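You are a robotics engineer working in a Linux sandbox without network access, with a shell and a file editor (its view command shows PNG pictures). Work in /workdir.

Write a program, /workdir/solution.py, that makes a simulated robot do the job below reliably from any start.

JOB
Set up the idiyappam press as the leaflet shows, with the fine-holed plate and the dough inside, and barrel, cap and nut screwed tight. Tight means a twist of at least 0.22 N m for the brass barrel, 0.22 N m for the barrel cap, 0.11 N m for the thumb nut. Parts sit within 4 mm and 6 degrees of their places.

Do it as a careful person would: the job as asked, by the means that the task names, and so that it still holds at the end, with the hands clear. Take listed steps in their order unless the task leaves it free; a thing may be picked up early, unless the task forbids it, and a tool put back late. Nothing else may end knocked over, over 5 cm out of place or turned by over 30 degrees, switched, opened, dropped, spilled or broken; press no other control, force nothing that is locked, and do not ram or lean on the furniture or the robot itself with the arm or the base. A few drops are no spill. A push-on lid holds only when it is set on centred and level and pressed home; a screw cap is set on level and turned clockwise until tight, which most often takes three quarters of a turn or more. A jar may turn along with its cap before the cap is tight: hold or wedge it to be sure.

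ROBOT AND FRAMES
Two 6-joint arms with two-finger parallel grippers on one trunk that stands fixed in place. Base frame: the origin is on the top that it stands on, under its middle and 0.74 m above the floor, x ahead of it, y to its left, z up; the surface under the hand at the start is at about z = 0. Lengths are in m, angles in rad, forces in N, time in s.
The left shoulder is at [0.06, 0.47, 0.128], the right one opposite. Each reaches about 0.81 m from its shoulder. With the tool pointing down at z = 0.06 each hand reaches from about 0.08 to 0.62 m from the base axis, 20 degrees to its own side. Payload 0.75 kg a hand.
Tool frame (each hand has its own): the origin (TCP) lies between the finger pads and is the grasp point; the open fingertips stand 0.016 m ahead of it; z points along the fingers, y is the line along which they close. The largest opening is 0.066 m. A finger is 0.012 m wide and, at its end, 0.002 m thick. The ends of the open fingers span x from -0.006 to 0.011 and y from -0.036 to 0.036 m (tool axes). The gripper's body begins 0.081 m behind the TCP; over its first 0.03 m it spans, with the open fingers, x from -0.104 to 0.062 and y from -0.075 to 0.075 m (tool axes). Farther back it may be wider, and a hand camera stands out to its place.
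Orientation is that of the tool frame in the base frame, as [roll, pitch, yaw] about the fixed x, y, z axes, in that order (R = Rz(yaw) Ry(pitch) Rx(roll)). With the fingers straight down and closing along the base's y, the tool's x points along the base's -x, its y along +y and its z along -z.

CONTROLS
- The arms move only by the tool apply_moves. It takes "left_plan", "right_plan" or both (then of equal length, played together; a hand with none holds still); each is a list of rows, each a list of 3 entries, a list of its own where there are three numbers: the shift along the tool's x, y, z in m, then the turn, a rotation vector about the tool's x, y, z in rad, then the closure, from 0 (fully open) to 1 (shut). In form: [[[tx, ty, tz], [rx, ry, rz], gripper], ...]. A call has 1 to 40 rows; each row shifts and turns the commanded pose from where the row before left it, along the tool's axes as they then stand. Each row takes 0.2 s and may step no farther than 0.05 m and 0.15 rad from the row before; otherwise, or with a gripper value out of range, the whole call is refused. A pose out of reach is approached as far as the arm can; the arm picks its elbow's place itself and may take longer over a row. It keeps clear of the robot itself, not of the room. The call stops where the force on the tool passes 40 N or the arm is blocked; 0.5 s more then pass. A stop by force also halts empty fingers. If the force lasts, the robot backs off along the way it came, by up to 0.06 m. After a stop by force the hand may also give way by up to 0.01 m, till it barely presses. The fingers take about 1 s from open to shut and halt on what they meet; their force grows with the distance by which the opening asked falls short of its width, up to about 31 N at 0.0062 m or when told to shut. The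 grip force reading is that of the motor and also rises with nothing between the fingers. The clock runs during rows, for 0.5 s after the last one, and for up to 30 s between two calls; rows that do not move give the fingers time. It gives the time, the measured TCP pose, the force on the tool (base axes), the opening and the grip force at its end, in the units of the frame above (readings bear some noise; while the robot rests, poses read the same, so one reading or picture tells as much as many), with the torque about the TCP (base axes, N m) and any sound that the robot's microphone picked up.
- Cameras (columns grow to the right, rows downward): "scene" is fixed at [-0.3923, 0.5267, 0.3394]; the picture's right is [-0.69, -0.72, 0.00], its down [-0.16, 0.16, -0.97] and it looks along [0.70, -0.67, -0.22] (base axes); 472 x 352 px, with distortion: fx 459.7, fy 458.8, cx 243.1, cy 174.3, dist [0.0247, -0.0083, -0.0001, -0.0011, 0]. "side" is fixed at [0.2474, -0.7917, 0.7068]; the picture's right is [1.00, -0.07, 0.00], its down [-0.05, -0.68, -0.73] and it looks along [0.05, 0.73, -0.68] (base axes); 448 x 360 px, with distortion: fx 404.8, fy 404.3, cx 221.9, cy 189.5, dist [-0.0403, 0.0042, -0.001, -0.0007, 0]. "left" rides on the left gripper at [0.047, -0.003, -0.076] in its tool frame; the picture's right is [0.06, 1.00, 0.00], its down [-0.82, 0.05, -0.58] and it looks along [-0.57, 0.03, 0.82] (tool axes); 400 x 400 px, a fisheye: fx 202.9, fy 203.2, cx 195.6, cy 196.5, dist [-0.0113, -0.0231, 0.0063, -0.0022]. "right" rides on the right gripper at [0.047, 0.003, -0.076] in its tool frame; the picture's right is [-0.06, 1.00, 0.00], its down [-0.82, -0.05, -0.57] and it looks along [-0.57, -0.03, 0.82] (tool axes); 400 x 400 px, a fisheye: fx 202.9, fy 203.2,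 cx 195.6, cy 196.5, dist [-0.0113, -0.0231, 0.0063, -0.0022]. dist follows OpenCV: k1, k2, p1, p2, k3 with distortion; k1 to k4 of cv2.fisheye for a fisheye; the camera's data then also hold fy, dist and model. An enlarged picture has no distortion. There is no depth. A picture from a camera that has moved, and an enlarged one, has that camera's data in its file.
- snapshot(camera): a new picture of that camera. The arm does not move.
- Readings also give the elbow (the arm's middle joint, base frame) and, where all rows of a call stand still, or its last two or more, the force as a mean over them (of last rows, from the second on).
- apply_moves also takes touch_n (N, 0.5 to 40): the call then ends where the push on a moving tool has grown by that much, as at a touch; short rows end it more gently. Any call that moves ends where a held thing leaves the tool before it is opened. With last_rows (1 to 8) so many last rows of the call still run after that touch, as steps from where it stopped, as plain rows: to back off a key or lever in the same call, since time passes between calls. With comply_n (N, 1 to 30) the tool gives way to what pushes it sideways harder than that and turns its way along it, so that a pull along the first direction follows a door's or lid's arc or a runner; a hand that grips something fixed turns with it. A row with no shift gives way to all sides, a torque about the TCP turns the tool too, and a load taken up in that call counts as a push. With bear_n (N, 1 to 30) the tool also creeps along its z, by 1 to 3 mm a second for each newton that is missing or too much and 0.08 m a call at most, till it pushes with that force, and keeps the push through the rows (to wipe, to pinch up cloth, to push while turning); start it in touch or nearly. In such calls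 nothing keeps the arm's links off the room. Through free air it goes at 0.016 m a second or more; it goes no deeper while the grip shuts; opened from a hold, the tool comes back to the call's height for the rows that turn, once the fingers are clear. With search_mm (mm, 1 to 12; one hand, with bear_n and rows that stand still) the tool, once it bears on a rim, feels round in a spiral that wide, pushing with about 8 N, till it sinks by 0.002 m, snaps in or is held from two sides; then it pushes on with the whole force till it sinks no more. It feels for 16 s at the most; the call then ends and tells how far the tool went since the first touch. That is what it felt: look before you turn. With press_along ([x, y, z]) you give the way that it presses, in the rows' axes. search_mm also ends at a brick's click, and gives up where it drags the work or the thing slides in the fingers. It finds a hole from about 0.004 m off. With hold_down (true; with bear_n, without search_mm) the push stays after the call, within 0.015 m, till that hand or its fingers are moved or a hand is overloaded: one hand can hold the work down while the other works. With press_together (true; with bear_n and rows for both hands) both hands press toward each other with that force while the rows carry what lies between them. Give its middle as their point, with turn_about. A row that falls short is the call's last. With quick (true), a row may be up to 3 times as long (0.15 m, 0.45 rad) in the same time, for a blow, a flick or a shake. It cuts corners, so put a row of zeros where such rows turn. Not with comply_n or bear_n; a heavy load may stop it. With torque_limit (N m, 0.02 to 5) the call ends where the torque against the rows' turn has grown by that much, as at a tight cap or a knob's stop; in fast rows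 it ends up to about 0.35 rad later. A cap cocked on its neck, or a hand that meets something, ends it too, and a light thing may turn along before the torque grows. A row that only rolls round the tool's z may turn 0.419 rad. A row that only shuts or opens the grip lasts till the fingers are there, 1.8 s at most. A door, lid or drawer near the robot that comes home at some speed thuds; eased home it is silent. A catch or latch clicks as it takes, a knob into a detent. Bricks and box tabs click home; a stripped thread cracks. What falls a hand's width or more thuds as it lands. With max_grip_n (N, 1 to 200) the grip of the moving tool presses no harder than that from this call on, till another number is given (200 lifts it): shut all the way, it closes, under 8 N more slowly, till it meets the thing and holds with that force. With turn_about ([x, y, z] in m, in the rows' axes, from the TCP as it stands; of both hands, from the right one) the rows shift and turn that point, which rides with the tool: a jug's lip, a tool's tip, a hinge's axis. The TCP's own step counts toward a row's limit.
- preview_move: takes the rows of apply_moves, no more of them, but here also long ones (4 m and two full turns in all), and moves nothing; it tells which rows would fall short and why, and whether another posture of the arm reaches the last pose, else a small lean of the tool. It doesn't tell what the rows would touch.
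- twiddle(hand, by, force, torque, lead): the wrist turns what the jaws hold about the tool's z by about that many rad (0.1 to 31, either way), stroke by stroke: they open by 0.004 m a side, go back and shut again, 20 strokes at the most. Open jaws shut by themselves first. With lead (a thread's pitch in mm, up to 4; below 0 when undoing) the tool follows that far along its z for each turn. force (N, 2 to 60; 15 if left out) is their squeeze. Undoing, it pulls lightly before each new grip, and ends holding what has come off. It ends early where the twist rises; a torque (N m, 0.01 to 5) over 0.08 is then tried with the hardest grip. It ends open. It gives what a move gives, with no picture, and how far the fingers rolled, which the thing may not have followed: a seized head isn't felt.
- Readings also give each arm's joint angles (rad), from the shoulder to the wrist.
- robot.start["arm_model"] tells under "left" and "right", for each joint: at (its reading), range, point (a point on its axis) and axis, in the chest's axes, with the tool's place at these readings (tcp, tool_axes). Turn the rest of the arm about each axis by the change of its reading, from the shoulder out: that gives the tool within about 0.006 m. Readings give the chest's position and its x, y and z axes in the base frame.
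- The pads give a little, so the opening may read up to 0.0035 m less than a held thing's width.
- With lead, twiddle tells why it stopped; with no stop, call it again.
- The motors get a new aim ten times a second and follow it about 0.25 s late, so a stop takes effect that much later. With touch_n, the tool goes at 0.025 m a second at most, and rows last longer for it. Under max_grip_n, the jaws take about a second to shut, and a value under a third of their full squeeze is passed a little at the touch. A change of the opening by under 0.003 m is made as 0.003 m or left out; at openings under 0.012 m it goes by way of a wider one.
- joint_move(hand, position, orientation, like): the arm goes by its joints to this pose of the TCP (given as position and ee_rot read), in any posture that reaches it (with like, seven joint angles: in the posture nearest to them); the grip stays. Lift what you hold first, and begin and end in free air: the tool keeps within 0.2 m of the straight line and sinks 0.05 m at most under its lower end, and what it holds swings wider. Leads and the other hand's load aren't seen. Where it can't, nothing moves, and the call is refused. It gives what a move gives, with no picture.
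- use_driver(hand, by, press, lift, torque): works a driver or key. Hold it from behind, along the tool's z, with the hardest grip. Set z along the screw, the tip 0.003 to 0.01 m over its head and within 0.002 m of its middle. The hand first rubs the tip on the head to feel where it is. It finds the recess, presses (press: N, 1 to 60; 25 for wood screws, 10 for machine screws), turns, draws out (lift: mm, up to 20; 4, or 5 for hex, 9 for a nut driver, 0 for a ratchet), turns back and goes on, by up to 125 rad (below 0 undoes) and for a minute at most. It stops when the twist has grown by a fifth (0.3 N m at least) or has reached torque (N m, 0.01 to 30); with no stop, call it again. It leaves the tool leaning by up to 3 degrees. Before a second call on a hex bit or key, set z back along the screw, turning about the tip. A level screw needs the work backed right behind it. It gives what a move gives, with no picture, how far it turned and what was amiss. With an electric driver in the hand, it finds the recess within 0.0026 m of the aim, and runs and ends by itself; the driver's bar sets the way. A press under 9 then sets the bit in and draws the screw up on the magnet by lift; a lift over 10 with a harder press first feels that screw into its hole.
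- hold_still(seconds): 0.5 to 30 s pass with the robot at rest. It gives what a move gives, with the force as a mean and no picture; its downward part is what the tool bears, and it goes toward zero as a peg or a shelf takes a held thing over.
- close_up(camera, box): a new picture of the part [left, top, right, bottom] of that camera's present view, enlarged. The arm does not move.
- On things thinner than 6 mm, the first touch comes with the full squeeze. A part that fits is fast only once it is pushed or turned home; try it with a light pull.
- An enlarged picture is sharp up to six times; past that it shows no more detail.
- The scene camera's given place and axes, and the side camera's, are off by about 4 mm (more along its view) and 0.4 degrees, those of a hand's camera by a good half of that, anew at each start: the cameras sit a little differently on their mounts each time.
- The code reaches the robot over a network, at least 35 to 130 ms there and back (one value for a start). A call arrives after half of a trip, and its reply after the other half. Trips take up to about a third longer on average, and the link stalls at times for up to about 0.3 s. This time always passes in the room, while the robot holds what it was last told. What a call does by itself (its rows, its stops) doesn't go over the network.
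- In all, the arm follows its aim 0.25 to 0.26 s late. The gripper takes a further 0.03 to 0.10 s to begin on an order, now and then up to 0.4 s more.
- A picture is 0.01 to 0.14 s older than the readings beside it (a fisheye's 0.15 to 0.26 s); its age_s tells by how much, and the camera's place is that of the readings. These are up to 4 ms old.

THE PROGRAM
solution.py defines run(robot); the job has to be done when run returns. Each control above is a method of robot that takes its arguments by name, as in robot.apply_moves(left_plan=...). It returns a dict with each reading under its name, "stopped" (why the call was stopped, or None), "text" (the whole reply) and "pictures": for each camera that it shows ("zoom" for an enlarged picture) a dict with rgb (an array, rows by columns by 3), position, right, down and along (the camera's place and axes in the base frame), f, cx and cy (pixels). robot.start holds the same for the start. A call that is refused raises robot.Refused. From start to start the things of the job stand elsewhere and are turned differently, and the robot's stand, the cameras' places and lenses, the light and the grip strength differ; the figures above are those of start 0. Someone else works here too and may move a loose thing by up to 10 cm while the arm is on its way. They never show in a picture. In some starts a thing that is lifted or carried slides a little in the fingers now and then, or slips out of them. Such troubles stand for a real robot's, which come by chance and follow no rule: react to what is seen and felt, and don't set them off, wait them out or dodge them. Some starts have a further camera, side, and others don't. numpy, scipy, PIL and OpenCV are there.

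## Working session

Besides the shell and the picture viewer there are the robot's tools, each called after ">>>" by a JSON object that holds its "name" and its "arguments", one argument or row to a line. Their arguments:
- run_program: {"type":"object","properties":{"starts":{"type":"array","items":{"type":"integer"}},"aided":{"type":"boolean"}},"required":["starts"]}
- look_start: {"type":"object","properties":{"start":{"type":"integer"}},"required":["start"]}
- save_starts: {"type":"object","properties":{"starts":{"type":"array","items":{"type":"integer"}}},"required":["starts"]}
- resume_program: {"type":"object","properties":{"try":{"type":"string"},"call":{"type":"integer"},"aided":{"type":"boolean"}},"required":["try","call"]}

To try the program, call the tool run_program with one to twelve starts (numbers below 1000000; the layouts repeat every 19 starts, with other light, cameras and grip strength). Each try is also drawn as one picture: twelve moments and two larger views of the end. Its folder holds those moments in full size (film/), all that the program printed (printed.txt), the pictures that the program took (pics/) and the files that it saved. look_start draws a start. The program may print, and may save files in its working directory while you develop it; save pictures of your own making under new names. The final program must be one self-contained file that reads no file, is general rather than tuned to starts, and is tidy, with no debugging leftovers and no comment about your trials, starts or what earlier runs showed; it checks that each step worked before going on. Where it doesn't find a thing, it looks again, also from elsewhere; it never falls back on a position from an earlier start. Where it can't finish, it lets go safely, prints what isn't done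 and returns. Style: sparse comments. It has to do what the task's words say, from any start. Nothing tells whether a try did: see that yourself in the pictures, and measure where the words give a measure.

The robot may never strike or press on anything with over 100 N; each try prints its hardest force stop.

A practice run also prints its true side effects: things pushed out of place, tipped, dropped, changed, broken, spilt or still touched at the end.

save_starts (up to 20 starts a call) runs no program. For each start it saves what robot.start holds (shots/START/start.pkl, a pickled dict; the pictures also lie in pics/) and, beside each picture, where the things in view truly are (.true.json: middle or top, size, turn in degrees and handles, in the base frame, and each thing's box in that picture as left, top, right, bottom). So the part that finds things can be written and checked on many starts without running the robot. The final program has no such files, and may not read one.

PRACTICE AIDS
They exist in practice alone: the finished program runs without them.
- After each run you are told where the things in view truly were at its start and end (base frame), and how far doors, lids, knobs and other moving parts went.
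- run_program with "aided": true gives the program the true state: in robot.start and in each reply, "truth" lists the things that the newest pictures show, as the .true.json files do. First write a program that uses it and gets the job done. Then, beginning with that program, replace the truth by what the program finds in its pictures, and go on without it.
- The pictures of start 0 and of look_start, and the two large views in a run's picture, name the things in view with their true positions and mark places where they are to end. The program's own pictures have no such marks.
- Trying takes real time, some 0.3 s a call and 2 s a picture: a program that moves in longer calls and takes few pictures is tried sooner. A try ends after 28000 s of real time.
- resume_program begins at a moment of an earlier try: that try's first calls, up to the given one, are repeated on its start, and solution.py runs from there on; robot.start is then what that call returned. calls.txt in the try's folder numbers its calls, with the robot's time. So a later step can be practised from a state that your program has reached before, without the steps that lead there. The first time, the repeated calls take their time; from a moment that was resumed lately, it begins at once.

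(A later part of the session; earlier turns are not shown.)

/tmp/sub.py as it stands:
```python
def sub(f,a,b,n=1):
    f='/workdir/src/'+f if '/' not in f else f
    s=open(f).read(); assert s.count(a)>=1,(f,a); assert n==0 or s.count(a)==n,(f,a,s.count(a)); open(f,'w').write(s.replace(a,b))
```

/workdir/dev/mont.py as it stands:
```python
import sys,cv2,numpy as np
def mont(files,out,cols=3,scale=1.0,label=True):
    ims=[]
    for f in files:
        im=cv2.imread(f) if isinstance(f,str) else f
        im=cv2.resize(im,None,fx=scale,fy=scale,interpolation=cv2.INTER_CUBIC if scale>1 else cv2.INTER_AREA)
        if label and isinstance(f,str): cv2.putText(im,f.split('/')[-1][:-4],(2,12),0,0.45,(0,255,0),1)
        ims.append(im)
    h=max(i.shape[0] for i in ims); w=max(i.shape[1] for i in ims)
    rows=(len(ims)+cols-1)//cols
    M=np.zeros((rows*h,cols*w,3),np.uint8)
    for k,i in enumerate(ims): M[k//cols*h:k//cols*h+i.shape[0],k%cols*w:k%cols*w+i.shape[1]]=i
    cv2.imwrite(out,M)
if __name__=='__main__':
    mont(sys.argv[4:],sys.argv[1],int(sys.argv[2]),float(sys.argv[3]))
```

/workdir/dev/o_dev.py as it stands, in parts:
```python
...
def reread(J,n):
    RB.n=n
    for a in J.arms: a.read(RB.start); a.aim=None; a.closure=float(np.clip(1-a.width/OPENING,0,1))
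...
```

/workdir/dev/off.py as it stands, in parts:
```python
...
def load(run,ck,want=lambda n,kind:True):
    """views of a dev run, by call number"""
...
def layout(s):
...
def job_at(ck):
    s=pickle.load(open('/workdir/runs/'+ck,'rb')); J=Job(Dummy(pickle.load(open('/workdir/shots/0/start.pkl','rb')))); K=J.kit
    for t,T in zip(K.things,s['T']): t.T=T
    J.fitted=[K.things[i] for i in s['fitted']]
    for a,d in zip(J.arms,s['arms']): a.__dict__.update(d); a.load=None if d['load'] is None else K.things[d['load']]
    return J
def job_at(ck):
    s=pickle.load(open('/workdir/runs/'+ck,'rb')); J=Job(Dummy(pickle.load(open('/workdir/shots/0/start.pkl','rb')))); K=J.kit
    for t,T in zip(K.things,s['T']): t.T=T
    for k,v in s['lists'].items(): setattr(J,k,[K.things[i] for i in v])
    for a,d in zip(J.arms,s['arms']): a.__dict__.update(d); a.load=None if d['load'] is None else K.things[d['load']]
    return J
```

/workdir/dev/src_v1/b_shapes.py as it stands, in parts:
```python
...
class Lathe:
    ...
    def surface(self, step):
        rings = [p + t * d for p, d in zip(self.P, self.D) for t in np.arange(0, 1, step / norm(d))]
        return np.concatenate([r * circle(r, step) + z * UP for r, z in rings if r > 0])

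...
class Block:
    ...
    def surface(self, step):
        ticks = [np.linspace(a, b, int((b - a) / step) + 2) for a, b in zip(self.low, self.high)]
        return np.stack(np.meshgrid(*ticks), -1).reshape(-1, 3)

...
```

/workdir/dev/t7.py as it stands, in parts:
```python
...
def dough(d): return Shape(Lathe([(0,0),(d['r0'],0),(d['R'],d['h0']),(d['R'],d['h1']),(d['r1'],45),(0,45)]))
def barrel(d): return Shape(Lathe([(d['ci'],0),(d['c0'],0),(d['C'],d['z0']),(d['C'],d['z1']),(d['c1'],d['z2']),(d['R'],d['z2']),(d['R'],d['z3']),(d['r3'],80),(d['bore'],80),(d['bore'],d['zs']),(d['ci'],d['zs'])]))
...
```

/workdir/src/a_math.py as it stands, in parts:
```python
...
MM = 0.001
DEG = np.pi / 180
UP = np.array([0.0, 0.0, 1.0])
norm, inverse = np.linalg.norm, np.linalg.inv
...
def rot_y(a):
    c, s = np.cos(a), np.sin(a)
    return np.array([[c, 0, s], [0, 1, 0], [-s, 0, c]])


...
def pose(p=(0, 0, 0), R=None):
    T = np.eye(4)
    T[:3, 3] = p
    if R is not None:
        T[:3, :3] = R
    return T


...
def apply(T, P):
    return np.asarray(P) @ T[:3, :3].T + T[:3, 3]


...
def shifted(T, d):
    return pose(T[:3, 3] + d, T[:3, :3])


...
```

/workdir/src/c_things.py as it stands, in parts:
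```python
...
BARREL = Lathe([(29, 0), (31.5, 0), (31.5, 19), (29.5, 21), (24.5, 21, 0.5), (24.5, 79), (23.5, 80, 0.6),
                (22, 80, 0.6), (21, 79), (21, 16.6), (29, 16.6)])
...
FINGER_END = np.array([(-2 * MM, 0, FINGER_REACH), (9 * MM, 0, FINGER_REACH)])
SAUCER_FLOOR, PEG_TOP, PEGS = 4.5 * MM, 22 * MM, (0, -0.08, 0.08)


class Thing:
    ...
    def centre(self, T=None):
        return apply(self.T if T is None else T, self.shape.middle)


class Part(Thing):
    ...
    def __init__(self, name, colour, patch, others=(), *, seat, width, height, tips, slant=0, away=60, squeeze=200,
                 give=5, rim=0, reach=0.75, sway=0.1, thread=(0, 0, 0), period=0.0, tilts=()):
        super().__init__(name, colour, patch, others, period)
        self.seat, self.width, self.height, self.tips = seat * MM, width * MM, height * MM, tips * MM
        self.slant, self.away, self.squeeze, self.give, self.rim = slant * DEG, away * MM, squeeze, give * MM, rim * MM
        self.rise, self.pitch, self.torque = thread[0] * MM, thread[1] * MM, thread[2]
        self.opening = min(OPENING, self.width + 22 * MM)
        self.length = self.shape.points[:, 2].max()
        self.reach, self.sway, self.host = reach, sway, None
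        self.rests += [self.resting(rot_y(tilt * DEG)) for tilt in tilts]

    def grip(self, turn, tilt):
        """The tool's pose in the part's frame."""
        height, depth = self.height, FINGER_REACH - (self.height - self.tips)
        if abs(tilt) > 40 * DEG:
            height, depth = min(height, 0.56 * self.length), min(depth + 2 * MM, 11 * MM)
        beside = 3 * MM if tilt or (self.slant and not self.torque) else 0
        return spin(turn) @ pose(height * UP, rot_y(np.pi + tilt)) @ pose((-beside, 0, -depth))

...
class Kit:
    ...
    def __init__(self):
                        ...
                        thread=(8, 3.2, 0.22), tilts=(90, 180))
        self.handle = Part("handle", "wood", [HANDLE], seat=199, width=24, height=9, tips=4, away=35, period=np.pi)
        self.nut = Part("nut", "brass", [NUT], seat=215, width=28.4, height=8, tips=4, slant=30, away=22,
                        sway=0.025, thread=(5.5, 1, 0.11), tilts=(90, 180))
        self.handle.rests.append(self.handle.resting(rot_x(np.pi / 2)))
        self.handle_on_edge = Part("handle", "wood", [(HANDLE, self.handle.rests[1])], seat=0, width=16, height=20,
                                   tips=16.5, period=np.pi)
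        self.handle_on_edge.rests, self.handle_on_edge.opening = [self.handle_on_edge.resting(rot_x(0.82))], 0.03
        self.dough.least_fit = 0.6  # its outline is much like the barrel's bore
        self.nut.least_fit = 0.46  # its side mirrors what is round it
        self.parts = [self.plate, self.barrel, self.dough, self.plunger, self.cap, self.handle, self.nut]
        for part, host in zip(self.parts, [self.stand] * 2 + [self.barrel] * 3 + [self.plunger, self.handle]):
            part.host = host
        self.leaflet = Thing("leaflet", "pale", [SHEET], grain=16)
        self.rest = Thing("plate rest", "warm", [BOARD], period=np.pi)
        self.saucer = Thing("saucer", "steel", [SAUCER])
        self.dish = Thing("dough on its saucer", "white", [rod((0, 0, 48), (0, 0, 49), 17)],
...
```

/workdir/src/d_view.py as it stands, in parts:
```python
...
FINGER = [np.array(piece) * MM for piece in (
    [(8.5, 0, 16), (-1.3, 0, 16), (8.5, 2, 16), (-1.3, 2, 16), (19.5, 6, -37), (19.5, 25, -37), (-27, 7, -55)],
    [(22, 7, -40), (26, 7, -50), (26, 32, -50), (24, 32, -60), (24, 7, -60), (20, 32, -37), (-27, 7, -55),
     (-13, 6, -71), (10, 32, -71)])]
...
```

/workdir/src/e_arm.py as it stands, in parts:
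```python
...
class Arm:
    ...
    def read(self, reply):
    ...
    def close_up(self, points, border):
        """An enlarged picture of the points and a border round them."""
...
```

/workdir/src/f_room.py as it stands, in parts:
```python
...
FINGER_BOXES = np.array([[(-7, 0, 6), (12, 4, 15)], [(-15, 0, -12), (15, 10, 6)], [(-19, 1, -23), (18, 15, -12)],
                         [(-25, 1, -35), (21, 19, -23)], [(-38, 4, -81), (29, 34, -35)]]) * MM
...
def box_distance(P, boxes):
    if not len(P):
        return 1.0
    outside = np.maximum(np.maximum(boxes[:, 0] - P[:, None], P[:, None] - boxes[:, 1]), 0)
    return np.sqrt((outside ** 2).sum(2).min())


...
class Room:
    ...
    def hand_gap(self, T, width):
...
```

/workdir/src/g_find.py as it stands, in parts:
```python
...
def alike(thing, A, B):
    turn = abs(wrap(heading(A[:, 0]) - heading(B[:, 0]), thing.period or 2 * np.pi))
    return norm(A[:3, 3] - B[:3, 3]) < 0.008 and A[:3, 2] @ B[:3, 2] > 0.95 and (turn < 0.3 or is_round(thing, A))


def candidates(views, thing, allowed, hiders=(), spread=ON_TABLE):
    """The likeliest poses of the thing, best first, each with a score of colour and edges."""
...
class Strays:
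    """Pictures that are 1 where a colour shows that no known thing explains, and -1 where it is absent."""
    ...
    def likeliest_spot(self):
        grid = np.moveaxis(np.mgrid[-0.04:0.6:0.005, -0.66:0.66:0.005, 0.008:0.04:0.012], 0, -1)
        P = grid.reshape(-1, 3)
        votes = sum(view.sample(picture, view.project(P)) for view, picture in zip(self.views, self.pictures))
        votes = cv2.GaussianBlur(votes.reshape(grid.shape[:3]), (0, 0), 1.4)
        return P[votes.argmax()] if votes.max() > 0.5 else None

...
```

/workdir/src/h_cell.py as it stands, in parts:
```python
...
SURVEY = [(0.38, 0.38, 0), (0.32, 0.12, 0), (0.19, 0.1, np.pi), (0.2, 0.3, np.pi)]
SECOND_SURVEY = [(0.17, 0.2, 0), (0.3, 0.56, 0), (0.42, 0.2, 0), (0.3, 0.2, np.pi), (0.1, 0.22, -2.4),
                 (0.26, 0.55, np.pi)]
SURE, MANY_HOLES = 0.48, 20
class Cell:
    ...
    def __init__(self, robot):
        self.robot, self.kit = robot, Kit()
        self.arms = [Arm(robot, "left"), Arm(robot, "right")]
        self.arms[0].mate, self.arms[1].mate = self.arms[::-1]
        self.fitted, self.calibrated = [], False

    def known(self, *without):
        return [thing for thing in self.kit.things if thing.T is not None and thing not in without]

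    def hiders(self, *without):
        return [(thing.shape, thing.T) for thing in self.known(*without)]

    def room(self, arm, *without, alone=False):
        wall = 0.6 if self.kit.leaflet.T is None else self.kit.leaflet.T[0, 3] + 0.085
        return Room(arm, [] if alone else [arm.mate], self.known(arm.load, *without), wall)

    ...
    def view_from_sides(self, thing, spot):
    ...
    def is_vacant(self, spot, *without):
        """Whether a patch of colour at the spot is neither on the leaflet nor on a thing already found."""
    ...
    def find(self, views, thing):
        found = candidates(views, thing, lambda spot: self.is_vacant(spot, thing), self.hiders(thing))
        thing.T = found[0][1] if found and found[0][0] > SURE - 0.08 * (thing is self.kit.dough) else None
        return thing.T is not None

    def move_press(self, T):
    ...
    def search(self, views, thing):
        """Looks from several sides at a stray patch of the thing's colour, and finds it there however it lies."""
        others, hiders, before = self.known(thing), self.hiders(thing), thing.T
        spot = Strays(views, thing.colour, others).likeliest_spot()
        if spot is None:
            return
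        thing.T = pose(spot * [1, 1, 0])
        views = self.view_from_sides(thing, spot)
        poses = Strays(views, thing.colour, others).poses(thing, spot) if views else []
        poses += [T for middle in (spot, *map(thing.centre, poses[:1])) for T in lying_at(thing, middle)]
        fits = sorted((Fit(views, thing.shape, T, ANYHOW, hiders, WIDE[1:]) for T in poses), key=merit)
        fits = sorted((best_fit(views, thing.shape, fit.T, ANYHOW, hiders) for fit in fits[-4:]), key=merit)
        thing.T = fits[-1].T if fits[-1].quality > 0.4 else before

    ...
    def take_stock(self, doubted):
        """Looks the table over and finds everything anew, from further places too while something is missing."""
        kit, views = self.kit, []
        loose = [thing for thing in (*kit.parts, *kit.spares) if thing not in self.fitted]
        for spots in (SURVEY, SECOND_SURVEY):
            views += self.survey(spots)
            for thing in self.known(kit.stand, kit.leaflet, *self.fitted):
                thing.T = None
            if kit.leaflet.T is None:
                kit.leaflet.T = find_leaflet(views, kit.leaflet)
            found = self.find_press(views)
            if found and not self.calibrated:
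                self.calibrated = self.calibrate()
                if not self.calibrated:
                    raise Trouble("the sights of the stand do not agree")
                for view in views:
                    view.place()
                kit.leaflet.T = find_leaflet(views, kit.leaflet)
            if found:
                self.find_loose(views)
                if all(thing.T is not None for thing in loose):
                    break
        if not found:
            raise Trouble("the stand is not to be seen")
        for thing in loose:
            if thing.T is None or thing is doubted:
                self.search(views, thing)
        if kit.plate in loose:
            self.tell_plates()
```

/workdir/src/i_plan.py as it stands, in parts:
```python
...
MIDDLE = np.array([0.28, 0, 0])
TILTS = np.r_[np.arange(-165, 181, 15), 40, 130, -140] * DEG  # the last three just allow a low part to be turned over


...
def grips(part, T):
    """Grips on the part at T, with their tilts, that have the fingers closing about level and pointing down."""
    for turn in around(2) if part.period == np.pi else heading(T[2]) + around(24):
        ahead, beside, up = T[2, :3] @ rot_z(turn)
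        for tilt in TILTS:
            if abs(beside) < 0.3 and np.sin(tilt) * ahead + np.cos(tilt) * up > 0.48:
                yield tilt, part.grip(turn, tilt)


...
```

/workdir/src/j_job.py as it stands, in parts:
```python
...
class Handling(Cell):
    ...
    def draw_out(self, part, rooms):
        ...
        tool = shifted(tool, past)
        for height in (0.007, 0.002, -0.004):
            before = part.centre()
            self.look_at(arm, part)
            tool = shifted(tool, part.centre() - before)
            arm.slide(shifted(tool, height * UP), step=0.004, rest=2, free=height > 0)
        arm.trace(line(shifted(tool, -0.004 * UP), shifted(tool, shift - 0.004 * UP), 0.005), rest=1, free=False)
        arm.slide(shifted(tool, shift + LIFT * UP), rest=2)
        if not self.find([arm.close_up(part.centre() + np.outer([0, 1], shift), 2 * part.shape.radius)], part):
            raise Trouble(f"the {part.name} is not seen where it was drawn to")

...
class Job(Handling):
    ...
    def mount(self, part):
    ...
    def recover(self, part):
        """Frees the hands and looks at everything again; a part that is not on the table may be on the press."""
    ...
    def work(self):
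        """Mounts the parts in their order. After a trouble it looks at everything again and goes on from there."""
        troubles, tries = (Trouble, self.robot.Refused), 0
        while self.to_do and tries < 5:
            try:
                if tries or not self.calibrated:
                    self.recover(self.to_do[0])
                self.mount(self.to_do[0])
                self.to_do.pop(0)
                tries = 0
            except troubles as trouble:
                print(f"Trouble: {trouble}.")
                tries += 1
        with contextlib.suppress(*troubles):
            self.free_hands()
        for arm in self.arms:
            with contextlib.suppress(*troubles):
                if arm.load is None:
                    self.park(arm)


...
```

```bash
cd /workdir; sed -n '/DROP/,$p' runs/090_start24/log.txt | cut -c1-190 | head -50
```

```text
 126  202    DROP barrel r197 z164 true [0.193, 0.233, 0.04] yaw 157.0 tilt 180
 126  202    x practice drop of the barrel
 126  202   x practice drop of the barrel
 126  202  == recover: ck_126
 126  202  recover barrel
 126  202   free_hands
 133  209   take_stock barrel
 150  243    find_press (.,.,.,.)
 150  243    -> find_press True 
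 174  323    find_press (.,.,.,.)
 174  323    -> find_press True 
 174  323    search (.,.,.,.) barrel
 183  362     spot [0.2  0.21 0.03] views 4
 183  362     == viewed from 174: ck_183
 183  362     fit barrel q0.76 d [-0.  0.  0.  0. -0.  0.] at [200.4 232.5  80.6] L179.8 err [ 7.3 -0.5  0.6]
 183  362     fit barrel q0.76 d [-0. -0. -0. -0.  0.  0.] at [200.4 232.5  80.6] L179.8 err [ 7.3 -0.3  0.6]
 183  362     fit barrel q0.76 d [-0.  0.  0. -0. -0.  0.] at [200.4 232.5  80.6] L179.8 err [ 7.3 -0.3  0.6]
 183  362     fit barrel q0.76 d [ 0. -0. -0.  0.  0.  0.] at [200.4 232.6  80.7] L179.8 err [ 7.4 -0.5  0.7]
 183  362    -> search  barrel [7 0 1] [200 233 81]L180 true [0.193, 0.233, 0.04] yaw 157.0 tilt 180
 183  362   -> take_stock  stand [9 0 1] fine-ho [10  1 -1] barrel [7 0 1] dough [ 6 -1  0] plunger [9 1 0] cap [10  1  0] handle [10  1  0] nut [12  3 -1] leaflet [10  7 -1] plate r [ 7  3 
 183  362  == mount barrel: ck_183
 183  362  mount barrel
 183  362   place_stand
 183  362   hop barrel left tilt 135 [260 374 34]L97
 183  362   pick left barrel [-2 -3 37]L45
 187  384    fit barrel q0.80 d [ 1.5  0.8  0.9 -0.2  0.1  0.1] at [201.9 233.4  81.5] L179.9 err [8.8 0.2 1.5]
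 189  386    fit barrel q0.81 d [ 0.1 -0.3 -0.3 -0.  -0.1  0. ] at [202.1 233.1  81.2] L179.9 err [ 9.  -0.1  1.2]
 191  388    fit barrel q0.77 d [ 0.1 -0.1 -0.  -0.1  0.   0. ] at [202.2 233.   81.2] L179.8 err [ 9.1 -0.2  1.2]
 193  389    close_on left barrel
 194  391     x the barrel is not between the fingers
 194  391    x the barrel is not between the fingers
 194  391   x the barrel is not between the fingers
 194  391  == recover: ck_194
 194  391  recover barrel
 194  391   free_hands
 200  396   take_stock barrel
 217  435    find_press (.,.,.,.)
 217  435    -> find_press True 
 217  435    search (.,.,.,.) barrel
 226  470     spot [0.21 0.21 0.03] views 4
 226  470     == viewed from 217: ck_226
 226  470     fit barrel q0.75 d [-0.   0.6  1.4 -1.   0.7  0. ] at [200.6 232.9  81.3] L179.8 err [ 7.8 -0.1  1.3]
 226  470     fit barrel q0.75 d [ 0. -0. -0.  0.  0.  0.] at [200.6 232.9  81.3] L179.8 err [ 7.7 -0.2  1.3]
 226  470     fit barrel q0.75 d [ 0.  0.  0. -0. -0. -0.] at [200.6 232.9  81.3] L179.8 err [7.4 0.  1.3]
 226  470     fit barrel q0.75 d [-0.  0.  0. -0. -0. -0.] at [200.6 232.9  81.3] L179.8 err [7.4 0.  1.3]
 226  470    -> search  barrel [8 0 1] [201 233 81]L180 true [0.193, 0.233, 0.04] yaw 157.0 tilt 180
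 226  470   -> take_stock  stand [9 0 1] fine-ho [10  1 -1] barrel [8 0 1] dough [8 0 0] plunger [10  1  0] cap [12  2  0] handle [10  2  0] nut [12  2 -1] leaflet [10  7 -1] plate r [ 6  1 
 226  470  == mount barrel: ck_226
 226  470  mount barrel
 226  470   place_stand
```

```bash
cd /workdir; cat > /tmp/t12.py <<'EOF'
exec(open('/workdir/dev/off.py').read())
run='090_start29'; ck=208
V,K,A,log=load(run,f'{run}/ck_{ck}.pkl',lambda c,k:k=='snapshot' and 157<c<=199); V=list(V.values())
J=job_at(f'{run}/ck_{ck}.pkl'); K=J.kit; h=K.plate
for t in K.things: print(t.name, None if t.T is None else (t.centre()*1e3).round())
S=Strays(V,h.colour,J.known(h))
ims=[cv2.cvtColor(((p+1)*127).astype(np.uint8),cv2.COLOR_GRAY2BGR) for p in S.pictures]
sel=[1,5,6,7]
mont([V[i].rgb[:,:,::-1].copy() for i in sel]+[ims[i] for i in sel],'/tmp/m.png',4,0.7)
print(len(V),S.likeliest_spot())
EOF
python3 /tmp/t12.py
```

```text
stand [ 186. -176.   37.]
fine-holed plate [  45. -295.    4.]
barrel [111.  77.  29.]
dough [ 60. 224.  27.]
plunger [321.   2.  53.]
cap [  76. -127.   12.]
handle [ 218. -359.    8.]
nut [ 264. -271.    9.]
leaflet [468.  -8. 132.]
plate rest [281. 178.   6.]
saucer [ 60. 224.   5.]
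spare plate [280.  97.  26.]
spare plate [280. 258.  26.]
18 [ 0.05 -0.3   0.01]
```

View /tmp/m.png

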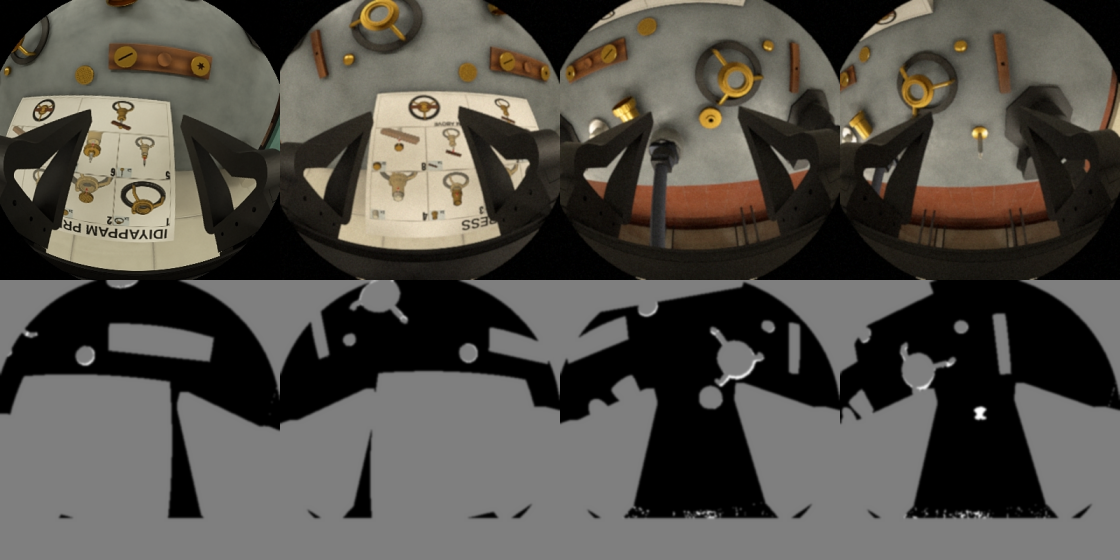

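```bash
cd /workdir; cat > /tmp/e5.py <<'EOF'
exec(open('/tmp/sub.py').read())
sub('h_cell.py','''        found = candidates(views, thing, lambda spot: self.is_vacant(spot, thing), self.hiders(thing))
        thing.T = found[0][1] if found and found[0][0] > SURE - 0.08 * (thing is self.kit.dough) else None
        return thing.T is not None
''','''        """Finds the thing on the table; of several likely poses, one that it had before is preferred."""
        found = candidates(views, thing, lambda spot: self.is_vacant(spot, thing), self.hiders(thing))
        likely = [T for score, T in found if score > SURE - 0.08 * (thing is self.kit.dough)]
        unmoved = [T for T in likely if thing in self.places and alike(thing, T, self.places[thing])]
        thing.T = (unmoved + likely + [None])[0]
        return thing.T is not None
''')
sub('h_cell.py','''        self.fitted, self.calibrated = [], False
''','''        self.fitted, self.places, self.calibrated = [], {}, False
''')
sub('h_cell.py','''        for spots in (SURVEY, SECOND_SURVEY):
''','''        self.places = {thing: thing.T for thing in self.known(doubted)}
        for spots in (SURVEY, SECOND_SURVEY):
''')
sub('h_cell.py','''        thing.T = fits[-1].T if fits[-1].quality > 0.4 else before''','''        likely = [fit.T for fit in fits if fit.quality > 0.45 and apply(fit.T, thing.shape.points)[:, 2].min() > -0.008]
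        thing.T = likely[-1] if likely else before''')
EOF
python3 /tmp/e5.py
cat > /tmp/t13.py <<'EOF'
exec(open('/workdir/dev/off.py').read())
from scipy.spatial import ConvexHull
J=layout(5); b=J.kit.barrel; room=J.room(J.arms[0],*J.kit.things,alone=True)
P=BARREL.surface(0.002); T=shifted(b.rests[2],[0.3,0.2,0])
H=[ConvexHull(F).equations for F in FINGER]
for tilt in (120,130,135,-120,-135,-140,150,-150):
    row=[]
    for h in (45,52,58,62,66,70):
        G=pose(h*MM*UP,rot_y(np.pi+tilt*DEG))@pose((-0.003,0,-0.008))
        Q=apply(inverse(G),P); Q=Q[np.abs(Q[:,1])>0.0255]; Q[:,1]=np.abs(Q[:,1])-0.0245
        d=min((Q@E[:,:3].T+E[:,3]).max(1).min() for E in H); d2=box_distance(Q,FINGER_BOXES)
        row.append(f'h{h}: {d*1e3:5.1f}/{d2*1e3:4.1f} t{room.hand_gap(T@G,0.066)*1e3:3.0f}')
    print(tilt,' | '.join(row))
print([ (t,(b.grip(0,t*DEG)[:3,3]*1e3).round()) for t in (45,135)])
EOF
python3 /tmp/t13.py; grep -h "hop barrel" runs/08[34]*/log.txt runs/090*/log.txt | awk '{print $7,$8=="None"}' | sort | uniq -c
```

```text
120 h45:  -0.1/ 0.0 t  9 | h52:   2.0/ 0.0 t  2 | h58:   4.6/ 0.0 t -4 | h62:   7.1/ 0.2 t -8 | h66:   9.7/ 1.8 t-12 | h70:  12.3/ 1.8 t-16
130 h45:  -0.9/ 0.0 t 26 | h52:  -0.5/ 0.0 t 19 | h58:   0.9/ 0.0 t 13 | h62:   2.2/ 0.0 t  9 | h66:   2.7/ 0.0 t  5 | h70:   4.0/ 0.0 t  1
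135 h45:  -1.7/ 0.0 t 27 | h52:  -0.9/ 0.0 t 20 | h58:  -0.0/ 0.0 t 14 | h62:   0.4/ 0.0 t 10 | h66:   1.6/ 0.0 t  6 | h70:   1.9/ 0.0 t  2
-120 h45:   1.6/ 0.0 t-20 | h52:   5.6/ 1.6 t-27 | h58:  10.1/ 6.8 t-33 | h62:  12.8/ 6.8 t-37 | h66:  15.1/ 7.4 t-41 | h70:  17.6/ 9.7 t-45
-135 h45:  -1.2/ 0.0 t 15 | h52:   0.4/ 0.0 t  8 | h58:   2.2/ 0.0 t  2 | h62:   3.3/ 0.0 t -2 | h66:   4.7/ 0.0 t -6 | h70:   5.3/ 0.6 t-10
-140 h45:  -1.9/ 0.0 t 27 | h52:  -0.5/ 0.0 t 20 | h58:   0.9/ 0.0 t 14 | h62:   2.1/ 0.0 t 10 | h66:   2.6/ 0.0 t  6 | h70:   3.6/ 0.0 t  2
150 h45:  -2.5/ 0.0 t 27 | h52:  -2.2/ 0.0 t 20 | h58:  -1.7/ 0.0 t 14 | h62:  -1.3/ 0.0 t 10 | h66:  -1.0/ 0.0 t  6 | h70:  -0.7/ 0.0 t  2
-150 h45:  -2.9/ 0.0 t 28 | h52:  -1.7/ 0.0 t 21 | h58:  -1.1/ 0.0 t 15 | h62:  -0.2/ 0.0 t 11 | h66:   0.3/ 0.0 t  7 | h70:   0.8/ 0.0 t  3
[(45, array([ 8.,  0., 48.])), (135, array([ 4.,  0., 37.]))]
      7 105 0
      1 120 0
      3 135 0
      1 140 0
      2 30 1
      5 45 1
     35 60 1
      3 90 0
```

```bash
cd /workdir; cat > /tmp/e6.py <<'EOF'
exec(open('/tmp/sub.py').read())
s=open('/workdir/src/c_things.py').read().replace('tilts=','leans=').replace('rot_y(tilt * DEG)) for tilt in tilts]','rot_y(angle * DEG)) for angle in leans]'); open('/workdir/src/c_things.py','w').write(s)
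sub('i_plan.py','''TILTS = np.r_[np.arange(-165, 181, 15), 40, 130, -140] * DEG  # the last three just allow a low part to be turned over
''','')
sub('c_things.py','''PEGS = 4.5 * MM, 22 * MM, (0, -0.08, 0.08)
''','''PEGS = 4.5 * MM, 22 * MM, (0, -0.08, 0.08)
TILTS = np.r_[np.arange(-165, 181, 15), 40, 130, -140] * DEG  # the last three just allow a low part to be turned over
''')
sub('i_plan.py','for tilt in TILTS:','for tilt in part.tilts:')
sub('c_things.py','self.reach, self.sway, self.host = reach, sway, None','self.reach, self.sway, self.tilts, self.host = reach, sway, TILTS, None')
sub('c_things.py','''            height, depth = min(height, 0.56 * self.length), min(depth + 2 * MM, 11 * MM)
''','''            share = 0.56 if abs(tilt) < 125 * DEG else 0.79
            height, depth = min(height, share * self.length), min(depth + 2 * MM, 11 * MM)
''')
sub('c_things.py','''        self.dough.least_fit = 0.6 ''','''        self.barrel.tilts = TILTS[abs(TILTS + 5 * DEG) < 136 * DEG]  # the fingers have to pass its collar
        self.dough.least_fit = 0.6 ''')
EOF
python3 /tmp/e6.py
grep -B22 -A3 -m1 " x the nut does not" runs/090_start21/log.txt | cut -c1-170; grep -B9 -m1 " x the nut is not wh" runs/090_start21/log.txt | cut -c1-190; echo; grep -B7 -m1 " x the nut is not wh" runs/090_start23/log.txt | cut -c1-190; echo; grep -B4 -m1 " x the dough is not wh" runs/090_start25/log.txt | cut -c1-190;
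```

```text
 725 1295    lower right [268 -88 229]L0
 728 1299    -> lower True left [-0.6  0.1  0.6  0.3 -0.3  0.1]
 730 1300    entry [-0.2 -0.2 12.9  0.1  0.2 -0. ]
 730 1300    insert right nut [268 -88 215]L0
 730 1300     set_nut_on right [268 -88 220]L0
 730 1300      handle_height right
 731 1300       fit handle q0.82 d [ 1.  -0.5 -4.2  0.   0.6  0.3] at [269.3 -88.5 194.6] L0.8 err [ 1.4  2.5 -0.4]
 731 1300      -> handle_height 0.1946 nut 227.7
 731 1300      lower right [268 -88 220]L0
 734 1308       wiggle 3.3>3.9 at 224
 734 1308      -> lower True left [ 0.2 -0.2  3.9  0.4 -0.1  0.3]
 735 1308      fit nut q0.67 d [-0.  -0.   0.  -0.1  0.1 -0. ] at [268.5 -88.2 224.2] L0.4 err [1.9 1.8 4.9]
 735 1308      handle_height right
 736 1308       fit handle q0.72 d [-0.5 -0.5 -6.2  0.1  0.5  0.5] at [267.8 -88.4 192.6] L0.7 err [-0.1  2.6  1.6]
 736 1308      -> handle_height 0.1926 nut 224.2
 737 1315      wiggle 3.9>4.1 at 224
 738 1315      fit nut q0.67 d [-0. -0.  0. -0. -0.  0.] at [269.  -87.9 224.4] L0.5 err [2.4 2.  5.1]
 738 1315      handle_height right
 739 1315       fit handle q0.72 d [-0.4 -0.2 -5.8 -0.1  0.5  0.2] at [267.9 -88.1 193. ] L0.7 err [0.  2.9 2. ]
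 739 1315      -> handle_height 0.1930 nut 224.4
 739 1315     -> set_nut_on False 
 739 1315    -> insert False 
 740 1317    x the nut does not go down to its place
 740 1317   x the nut does not go down to its place
 740 1317  == recover: ck_740
 740 1317  recover nut
 775 1391   -> take_stock  stand [0 3 1] fine-ho [0 3 0] barrel [0 2 0] dough [ 1  5 -2] plunger [0 3 1] cap [0 2 0] handle [0 3 0] nut [ 0  5 -1] leaflet [ 1  7 -1] plate r [-4  5 -5] sauce
 776 1403   look_round right handle
 777 1403   -> look_round True 
 777 1403  == mount nut: ck_777
 777 1403  mount nut
 777 1403   place_stand
 777 1403   hop nut right tilt 130 [ 301 -260  14]L90
 777 1403   pick right nut [-4 5 -1]L50
 780 1435    fit nut q0.08 d [ 6.2 -0.7 -0.1 -0.   0.   0. ] at [479.  -17.8  17.9] L179.8 err [72.3  1.4 -0.8]
 780 1435    x the nut is not where it was

 713 1302    fit nut q0.68 d [-0.4 -0.1 -0.3  0.2 -0.1  0.3] at [  61.3 -138.2   13.2] L90.1 err [-3.4 -2.1 -1. ]
 715 1306    fit nut q0.63 d [ 0.4 -0.4 -0.1 -0.1  0.1  0.4] at [  61.6 -138.5   13.2] L90.2 err [-3.  -2.5 -1.1]
 717 1308    fit nut q0.64 d [ 0.3  0.2  0.3  0.  -0.  -0.1] at [  61.9 -138.4   13.5] L90.2 err [-2.8 -2.3 -0.8]
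 721 1315   place_stand
 721 1315   hop nut right tilt 30 None
 721 1315   pick right nut [ 3 0 20]L150
 725 1328    fit nut q0.29 d [-2.5  0.4 -2.1  0.1 -0.2 -0. ] at [  62.9 -136.6   -2.1] L0.2 err [-12.8  -5.6  -7.4]
 725 1328    x the nut is not where it was

 237  431   place_stand
 237  431   hop dough left tilt 30 None
 237  431   pick left dough [ 8 -1 43]L150
 242  445    fit dough q0.07 d [-4.  -4.1 -0.2  0.2  0.  -0. ] at [ 70.7 216.5  -0.2] L0.2 err [-4.1 20.4 -4.7]
 242  445    x the dough is not where it was
```

```bash
cd /workdir; sed -n '/DROP nut/,$p' runs/090_start30/log.txt | grep -v "fit \|find_press\|wiggle" | cut -c1-200 | head -64
```

```text
 590 1051    DROP nut r19 z248 true [0.247, 0.026, 0.012] yaw -125.0 tilt 149
 590 1051    x practice drop of the nut
 590 1051   x practice drop of the nut
 590 1051  == recover: ck_590
 590 1051  recover nut
 590 1051   free_hands
 593 1055   take_stock nut
 636 1174    search (.,.,.,.) nut
 645 1204     spot [0.25 0.03 0.01] views 4
 645 1204     == viewed from 636: ck_645
 645 1204    -> search  nut [-1  1  0] [242 29 19]L149 true [0.247, 0.026, 0.012] yaw -125.0 tilt 149
 645 1204   -> take_stock  stand [0 1 1] fine-ho [0 1 0] barrel [0 1 0] dough [ 1  2 -2] plunger [1 1 1] cap [0 1 0] handle [1 1 0] nut [-1  1  0] leaflet [ 1 -3 -1] plate r [ 1  1 -5] saucer [ 1  0 -
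 646 1221   look_round left handle
 647 1221   -> look_round True 
 647 1221   find_on_press nut
 648 1223    look_round left nut ([0 0 6]L0,[ 0 0 14]L0,[ 0 0 22]L0,[5 0 8]L13) 0.0800
 649 1223    -> look_round False 
 649 1223  == mount nut: ck_649
 649 1223  mount nut
 649 1223   place_stand
 649 1223   hop none
 649 1223   make_way nut
 649 1223    slide_stand left [ 59 -34 43]L150 [-0.07  0.02 -0.  ] stand stand's 0.0388
 656 1252     close_on left stand's
 657 1254     -> close_on  w9.7
 669 1264     x the left arm fell short (no reason given)
 669 1264    x the left arm fell short (no reason given)
 669 1264   x the left arm fell short (no reason given)
 669 1264  == recover: ck_669
 669 1264  recover nut
 669 1264   free_hands
 676 1271   take_stock nut
 693 1307    search (.,.,.,.) nut
 702 1332     spot [0.25 0.04 0.01] views 4
 702 1332     == viewed from 693: ck_702
 702 1332    -> search  nut [0 1 0] [246 33 18]L180 true [0.246, 0.033, 0.01] yaw -150.0 tilt 180
 702 1332   -> take_stock  stand [1 1 1] fine-ho [ 0  1 -1] barrel [2 1 0] dough [ 1  2 -2] plunger [2 2 1] cap [2 1 0] handle [ 2  0 -1] nut [0 1 0] leaflet [ 1 -3 -1] plate r [-1  0 -5] saucer [ 1  
 703 1348   look_round left handle
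 704 1348   -> look_round True 
 704 1348  == mount nut: ck_704
 704 1348  mount nut
 704 1348   place_stand
 704 1348   hop none
 704 1348   make_way nut
 704 1348    slide_stand left [ 59 -34 43]L150 [-0.08  0.01 -0.  ] stand stand's 0.0314
 712 1383     close_on left stand's
 713 1384     -> close_on  w9.7
 725 1394     x the left arm fell short (no reason given)
 725 1394    x the left arm fell short (no reason given)
 725 1394   x the left arm fell short (no reason given)
 725 1394  == recover: ck_725
 725 1394  recover nut
 725 1394   free_hands
 732 1402   take_stock nut
 749 1438    search (.,.,.,.) nut
 758 1462     spot [0.25 0.04 0.01] views 4
 758 1462     == viewed from 749: ck_758
 758 1462    -> search  nut [ 0  0 -1] [246 33 18]L180 true [0.246, 0.033, 0.01] yaw -150.0 tilt 180
 758 1462   -> take_stock  stand [0 1 1] fine-ho [ 1  1 -1] barrel [2 1 0] dough [ 3  2 -2] plunger [3 2 1] cap [2 1 0] handle [2 2 2] nut [ 0  0 -1] leaflet [ 1 -3 -1] plate r [ 0  0 -5] saucer [ 1  
 759 1476   look_round left handle
 760 1476   -> look_round True 
 760 1476  == mount nut: ck_760
 760 1476  mount nut
 760 1476   place_stand
```

```bash
cd /workdir; sed -n '/ck_760/,$p' runs/090_start30/log.txt | grep -v "fit \|find_press\|wiggle\|look_round\|take_stock\|== \|search\|spot" | cut -c1-160 | head -32; echo; sed -n '/DROP nut/,/put_on/p' runs/090_start21/log.txt | cut -c1-170 | grep -v find_press
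```

```text
 760 1476  mount nut
 760 1476   place_stand
 760 1476   hop none
 760 1476   make_way nut
 760 1476    slide_stand right [-60 -35 42]L135 [-0.01  0.08 -0.  ] stand stand's 0.0311
 769 1516     close_on right stand's
 770 1518     -> close_on  w9.9
 777 1524     x the right arm fell short (no reason given)
 777 1524    x the right arm fell short (no reason given)
 777 1524   x the right arm fell short (no reason given)
 777 1524  recover nut
 777 1524   free_hands
 813 1609  mount nut
 813 1609   place_stand
 813 1609   hop none
 813 1609   make_way nut
 813 1609    slide_stand right [-61 -35 41]L120 [-0.01  0.09 -0.  ] stand stand's 0.0322
 822 1651     close_on right stand's
 823 1652     -> close_on  w9.7
 848 1677   -> make_way True 
 848 1677   place_stand
 848 1677   hop nut right tilt 130 [ 306 -132  14]L90
 848 1677   pick right nut [-5 -5 -1]L50
 856 1712    close_on right nut
 857 1714    -> close_on  w27.1
 859 1716   put_down right [ 306 -132  14]L90 [-6 0 -1]L50
 865 1728   place_stand
 865 1728   hop nut right tilt 40 [300 40  0]L0
 865 1728   pick right nut [-7 -7 15]L140
 872 1752    close_on right nut
 873 1755    -> close_on  w27.3
 875 1756   put_down right [300 40  0]L0 [ 5 -9 15]L140

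 589 1020    DROP nut r55 z260 true [0.486, -0.009, 0.014] yaw -44.0 tilt 90
 589 1020    x practice drop of the nut
 589 1020   x practice drop of the nut
 589 1020  == recover: ck_589
 589 1020  recover nut
 589 1020   free_hands
 596 1028   take_stock nut
 615 1067    search (.,.,.,.) nut
 624 1102     spot [0.49 0.   0.02] views 4
 624 1102     == viewed from 615: ck_624
 624 1102     fit nut q0.66 d [-0.  -0.  -0.  -0.1  0.1  0.1] at [492.4   2.5  11.5] L89.7 err [ 0.2  5.4 -2.7]
 624 1102     fit nut q0.66 d [ 0.  -0.  -0.   0.  -0.  -0.1] at [492.4   2.5  11.5] L89.7 err [ 0.4  5.2 -2.8]
 624 1102     fit nut q0.66 d [ 0.  -0.  -0.   0.  -0.  -0.1] at [492.4   2.5  11.5] L89.7 err [ 0.4  5.2 -2.9]
 624 1102     fit nut q0.66 d [-0.   0.  -0.  -0.   0.   0.1] at [492.4   2.5  11.5] L89.7 err [ 0.4  5.2 -2.8]
 624 1102    -> search  nut [ 0  5 -3] [492  2 12]L90 true [0.486, -0.009, 0.014] yaw -44.0 tilt 90
 624 1102   -> take_stock  stand [2 3 0] fine-ho [2 4 0] barrel [2 3 0] dough [ 3  4 -3] plunger [2 3 0] cap [2 2 0] handle [ 2  3 -1] nut [ 0  5 -3] leaflet [ 1  7 -1] p
 626 1121   look_round right handle
 627 1121   -> look_round True 
 627 1121  == mount nut: ck_627
 627 1121  mount nut
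 627 1121   place_stand
 627 1121   hop none
 627 1121   make_way nut
 627 1121   -> make_way False 
 627 1121   draw_out nut (.,.)
 631 1159    fit nut q0.71 d [-0.2  0.7  1.7  0.  -0.  -0.1] at [492.3   3.2  13.2] L89.8 err [-0.   6.2 -1.1]
 635 1163    fit nut q0.72 d [-0.1  0.9 -0.1  0.2 -0.2  0.4] at [492.1   4.1  13.1] L90.0 err [-0.1  7.  -1.2]
 637 1167    fit nut q0.67 d [-0.2 -1.3  1.  -0.1  0.   1.1] at [491.9   2.8  14.1] L90.0 err [-0.2  5.6 -0.1]
 639 1168    fit nut q0.68 d [-0.1 -0.5  0.5  0.1 -0.1  0.7] at [491.8   2.2  14.6] L90.1 err [-0.2  5.   0.3]
 643 1176   place_stand
 643 1176   hop nut right tilt 15 None
 643 1176   pick right nut [ 0 0 20]L165
 646 1186    fit nut q0.70 d [-1.6 -5.3  4.9 -0.3  0.2 -0.1] at [472.6 -17.6   4.9] L0.4 err [0.1 5.4 3.6]
 648 1188    fit nut q0.71 d [ 0.  -0.   0.3 -0.1  0.1 -0.1] at [472.7 -17.6   5.2] L0.5 err [0.1 5.4 3.9]
 650 1190    fit nut q0.63 d [-0.2  0.  -0.1  0.  -0.1  0.3] at [472.5 -17.6   5.2] L0.4 err [-0.1  5.4  3.9]
 650 1190    close_on right nut
 651 1192    -> close_on  w26.7
 653 1193    fit nut q0.67 d [-0.   0.3 -0.2  0.3  0.1 -0.4] at [472.5 -18.9  42.1] L0.7 err [-0.   5.1  3.7]
 653 1193   put_on right nut
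```

```bash
cd /workdir; cat > /tmp/t14.py <<'EOF'
import pickle,numpy as np
np.set_printoptions(suppress=True,linewidth=200,precision=1)
L=pickle.load(open('/workdir/runs/090_start30/log.pkl','rb'))
for lo,hi,s in((657,669,'left'),(770,777,'right'),(823,843,'right')):
    for n,k,r in L:
        if lo<=r['call']<=hi and s+'_position' in r:
            t={x['name']:x for x in r.get('truth') or []}.get('press stand')
            print(r['call'],np.array(r[s+'_position'])*1e3,np.array(r[s+'_ft_force']),round(r[s+'_gripper_width']*1e3,1),t and (t['centre'],t['tilt']))
    print()
EOF
python3 /tmp/t14.py
```

```text
657 [266.5  56.5  48.2] [ 2.1 -1.4  4.2] 9.7 ([0.2, 0.041, 0.036], 0)
658 [266.4  57.1  48.4] [  0.9  -2.3 -11.7] 9.7 ([0.199, 0.041, 0.036], 0)
659 [265.4  60.1  50. ] [  0.   -0.3 -15.7] 9.7 ([0.199, 0.042, 0.037], 1)
660 [264.   59.9  54.7] [ -0.7  -0.1 -16.6] 9.7 ([0.198, 0.042, 0.039], 3)
661 [262.7  58.8  59.6] [ -1.2  -1.9 -18.7] 9.9 ([0.196, 0.041, 0.042], 5)
662 [261.3  57.   65.4] [ -0.2  -3.  -18.8] 9.9 ([0.195, 0.04, 0.045], 7)
663 [259.4  55.9  69.9] [ -1.1  -4.3 -19.3] 9.9 ([0.194, 0.039, 0.047], 9)
664 [259.1  54.2  77.1] [ -3.   -5.5 -20.5] 9.9 ([0.193, 0.038, 0.051], 12)
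665 [259.5  53.3  83.7] [ -2.1  -5.7 -19.5] 9.9 ([0.194, 0.038, 0.054], 14)
666 [261.4  54.3  86.8] [ -3.8  -5.5 -20.1] 9.9 ([0.196, 0.039, 0.055], 15)
667 [265.7  56.2  88.9] [ -3.6  -6.2 -19.8] 9.9 ([0.201, 0.04, 0.056], 16)
668 [271.4  63.5  80.2] [ 11.8 -17.6 -17.4] 9.9 ([0.205, 0.045, 0.051], 12)
669 [274.2  71.5  70.2] [ 20.  -20.7 -20.3] 9.9 ([0.208, 0.05, 0.046], 7)

770 [217.9  -5.8  43.9] [-2.1 -5.3  0.1] 9.9 ([0.222, 0.065, 0.036], 0)
771 [217.9  -5.8  44. ] [  1.4   6.9 -14.2] 9.9 ([0.222, 0.065, 0.036], 0)
772 [216.7  -7.3  44.1] [  1.5  10.2 -15.3] 9.9 ([0.221, 0.063, 0.036], 0)
773 [215.   -9.7  44.4] [  3.1  10.3 -17. ] 9.9 ([0.22, 0.061, 0.036], 0)
774 [214.1 -11.2  46.1] [  2.3  11.2 -20.2] 9.9 ([0.22, 0.06, 0.037], 1)
775 [214.2 -10.8  47.2] [  3.2  12.4 -22.7] 9.9 ([0.22, 0.06, 0.037], 1)
776 [214.2 -10.1  48.8] [  2.5  11.3 -22.3] 9.9 ([0.22, 0.06, 0.038], 2)
777 [214.2  -9.6  50.4] [  4.6  14.3 -26.6] 9.9 ([0.22, 0.061, 0.039], 2)

823 [216.1 -11.   42.4] [0.5 1.3 0.1] 9.7 ([0.22, 0.06, 0.036], 0)
824 [216.  -10.9  42.5] [ 2.6  8.9 -7.7] 9.7 ([0.22, 0.06, 0.036], 0)
825 [214.6 -12.4  42.6] [  3.9  11.7 -13.5] 9.7 ([0.219, 0.058, 0.036], 0)
826 [213.6 -14.7  44.4] [  2.2   9.6 -20. ] 9.7 ([0.218, 0.055, 0.037], 1)
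827 [213.1 -15.5  49.9] [  1.9   8.1 -20.1] 9.7 ([0.218, 0.055, 0.04], 3)
828 [213.8 -14.7  55.9] [  2.2   7.  -19.9] 9.7 ([0.218, 0.056, 0.043], 5)
829 [214.7 -12.5  63.5] [  2.4   7.6 -19.8] 9.9 ([0.219, 0.058, 0.046], 8)
830 [215.2 -11.9  70.4] [  2.9   8.6 -19. ] 9.9 ([0.219, 0.058, 0.05], 11)
831 [215.1 -10.7  74.1] [  3.2   7.3 -20.7] 9.9 ([0.219, 0.059, 0.051], 13)
832 [215.9  -4.1  82.4] [-2.2 -9.7 -7.8] 9.9 ([0.22, 0.064, 0.056], 17)
833 [218.2   4.9  91.3] [ -2.9 -13.9  -0.6] 9.9 ([0.221, 0.071, 0.06], 21)
834 [216.1  12.1  84.9] [ -2.1 -13.3  -2.3] 9.9 ([0.221, 0.079, 0.057], 18)
835 [216.9  19.   82.7] [ -2.7 -13.1  -4.5] 9.9 ([0.222, 0.086, 0.056], 17)
836 [216.6  27.3  80.7] [ -3.3 -16.1  -2.8] 9.9 ([0.222, 0.095, 0.055], 16)
837 [215.7  33.8  79. ] [ -1.2 -13.   -3.9] 9.9 ([0.222, 0.101, 0.054], 15)
838 [214.1  41.6  77.4] [ -1.5 -11.5  -5. ] 9.9 ([0.221, 0.109, 0.053], 14)
839 [215.4  48.4  77.3] [-0.2 -9.6 -6.4] 9.9 ([0.222, 0.116, 0.053], 14)
840 [214.5  56.3  77.4] [ -2.4 -18.1  -0.7] 9.9 ([0.222, 0.123, 0.053], 14)
841 [214.5  62.7  77.3] [ -1.6 -14.2  -2.9] 9.9 ([0.222, 0.129, 0.053], 14)
842 [212.9  69.1  75.5] [ -2.1 -19.    0.7] 9.7 ([0.221, 0.135, 0.052], 13)
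843 [209.2  75.8  74. ] [ -1.7 -18.5  -1.1] 9.9 ([0.219, 0.141, 0.051], 13)
```

```bash
cd /workdir; cat > /tmp/e7.py <<'EOF'
exec(open('/tmp/sub.py').read())
sub('h_cell.py','''        if spot is None:
            return
        thing.T = pose(spot * [1, 1, 0])
        views = self.view_from_sides(thing, spot)
        poses = Strays(views, thing.colour, others).poses(thing, spot) if views else []
''','''        if spot is None:
            return False
        thing.T = pose(spot * [1, 1, 0])
        views = self.view_from_sides(thing, spot)
        poses = Strays(views, thing.colour, others).poses(thing, spot) if views else []
''')
sub('h_cell.py','''        thing.T = likely[-1] if likely else before
''','''        thing.T = likely[-1] if likely else before
        return bool(likely)
''')
sub('j_job.py','if not self.find([arm.close_up(part.centre()','if not self.search([arm.close_up(part.centre()')
sub('j_job.py','tries < 5','tries < 8')
EOF
python3 /tmp/e7.py; sed -n '/def search/,/def tell_plates/p' src/h_cell.py
cat > dev/o_t.py <<'EOF'
def go(J):
    if J.kit.plate in J.fitted: reread(J,183); J.to_do=J.to_do[:1]; J.mount(J.to_do[0]); print('ok')
    else: reread(J,149); J.to_do=J.to_do[:1]; J.recover(J.to_do[0]); J.work(); print(J.to_do)
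def run(robot,_run=run):
    global RESUME
    RESUME='/workdir/runs/090_start24/ck_183.pkl' if robot.start['time_s']>355 else '/workdir/runs/090_start29/ck_149.pkl'; _run(robot)
EOF
python3 dev/build.py dev/o_dev.py dev/o_t.py
```

```text
    def search(self, views, thing):
        """Looks from several sides at a stray patch of the thing's colour, and finds it there however it lies."""
        others, hiders, before = self.known(thing), self.hiders(thing), thing.T
        spot = Strays(views, thing.colour, others).likeliest_spot()
        if spot is None:
            return False
        thing.T = pose(spot * [1, 1, 0])
        views = self.view_from_sides(thing, spot)
        poses = Strays(views, thing.colour, others).poses(thing, spot) if views else []
        poses += [T for middle in (spot, *map(thing.centre, poses[:1])) for T in lying_at(thing, middle)]
        fits = sorted((Fit(views, thing.shape, T, ANYHOW, hiders, WIDE[1:]) for T in poses), key=merit)
        fits = sorted((best_fit(views, thing.shape, fit.T, ANYHOW, hiders) for fit in fits[-4:]), key=merit)
        likely = [fit.T for fit in fits if fit.quality > 0.45 and apply(fit.T, thing.shape.points)[:, 2].min() > -0.008]
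        thing.T = likely[-1] if likely else before
        return bool(likely)

    def tell_plates(self):
2283 lines
```

>>> {"name": "resume_program", "arguments": {
  "try": "090_start24",
  "call": 183,
  "aided": true
}}

```text
start 24: the program ran to its end; ended at 529 s after 112 calls; force stops 0; side effects: none; picture: runs/091_start24/film.png
truly, at the start (base frame, m): press stand middle [0.188, 0.008, 0.036], turned 114.0 degrees; fine-holed plate middle [0.35, 0.253, 0.026], turned -92.0 degrees; dough roll middle [0.074, 0.281, 0.027], turned -120.0 degrees; brass plunger middle [0.206, -0.243, 0.053], turned -116.0 degrees; cross handle middle [0.338, -0.206, 0.008], turned 82.0 degrees; brass barrel middle [0.228, 0.213, 0.029], turned 169.0 degrees; barrel cap middle [0.123, -0.202, 0.012], turned -44.0 degrees; thumb nut middle [0.355, -0.057, 0.01], turned 155.0 degrees; slotted plate middle [0.347, 0.173, 0.026], turned -62.0 degrees; leaflet middle [0.523, -0.032, 0.133], turned -96.0 degrees; plate rest middle [0.35, 0.253, 0.011], turned -92.0 degrees; star plate middle [0.353, 0.333, 0.026], turned -92.0 degrees; steel saucer middle [0.074, 0.281, 0.006], turned -120.0 degrees
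truly, at the end (base frame, m): press stand middle [0.212, 0.026, 0.036], turned 115.0 degrees; fine-holed plate middle [0.211, 0.026, 0.072], turned -16.0 degrees; dough roll middle [0.074, 0.281, 0.027], turned -120.0 degrees; brass plunger middle [0.206, -0.243, 0.053], turned -116.0 degrees; cross handle middle [0.338, -0.206, 0.008], turned 82.0 degrees; brass barrel middle [0.212, 0.026, 0.1], turned 114.0 degrees; barrel cap middle [0.123, -0.202, 0.012], turned -44.0 degrees; thumb nut middle [0.355, -0.057, 0.01], turned 155.0 degrees; slotted plate middle [0.347, 0.173, 0.026], turned -62.0 degrees; plate rest middle [0.35, 0.253, 0.011], turned -92.0 degrees; leaflet middle [0.523, -0.032, 0.133], turned -96.0 degrees; steel saucer middle [0.074, 0.281, 0.006], turned -120.0 degrees; star plate middle [0.353, 0.333, 0.026], turned -92.0 degrees
ok
```

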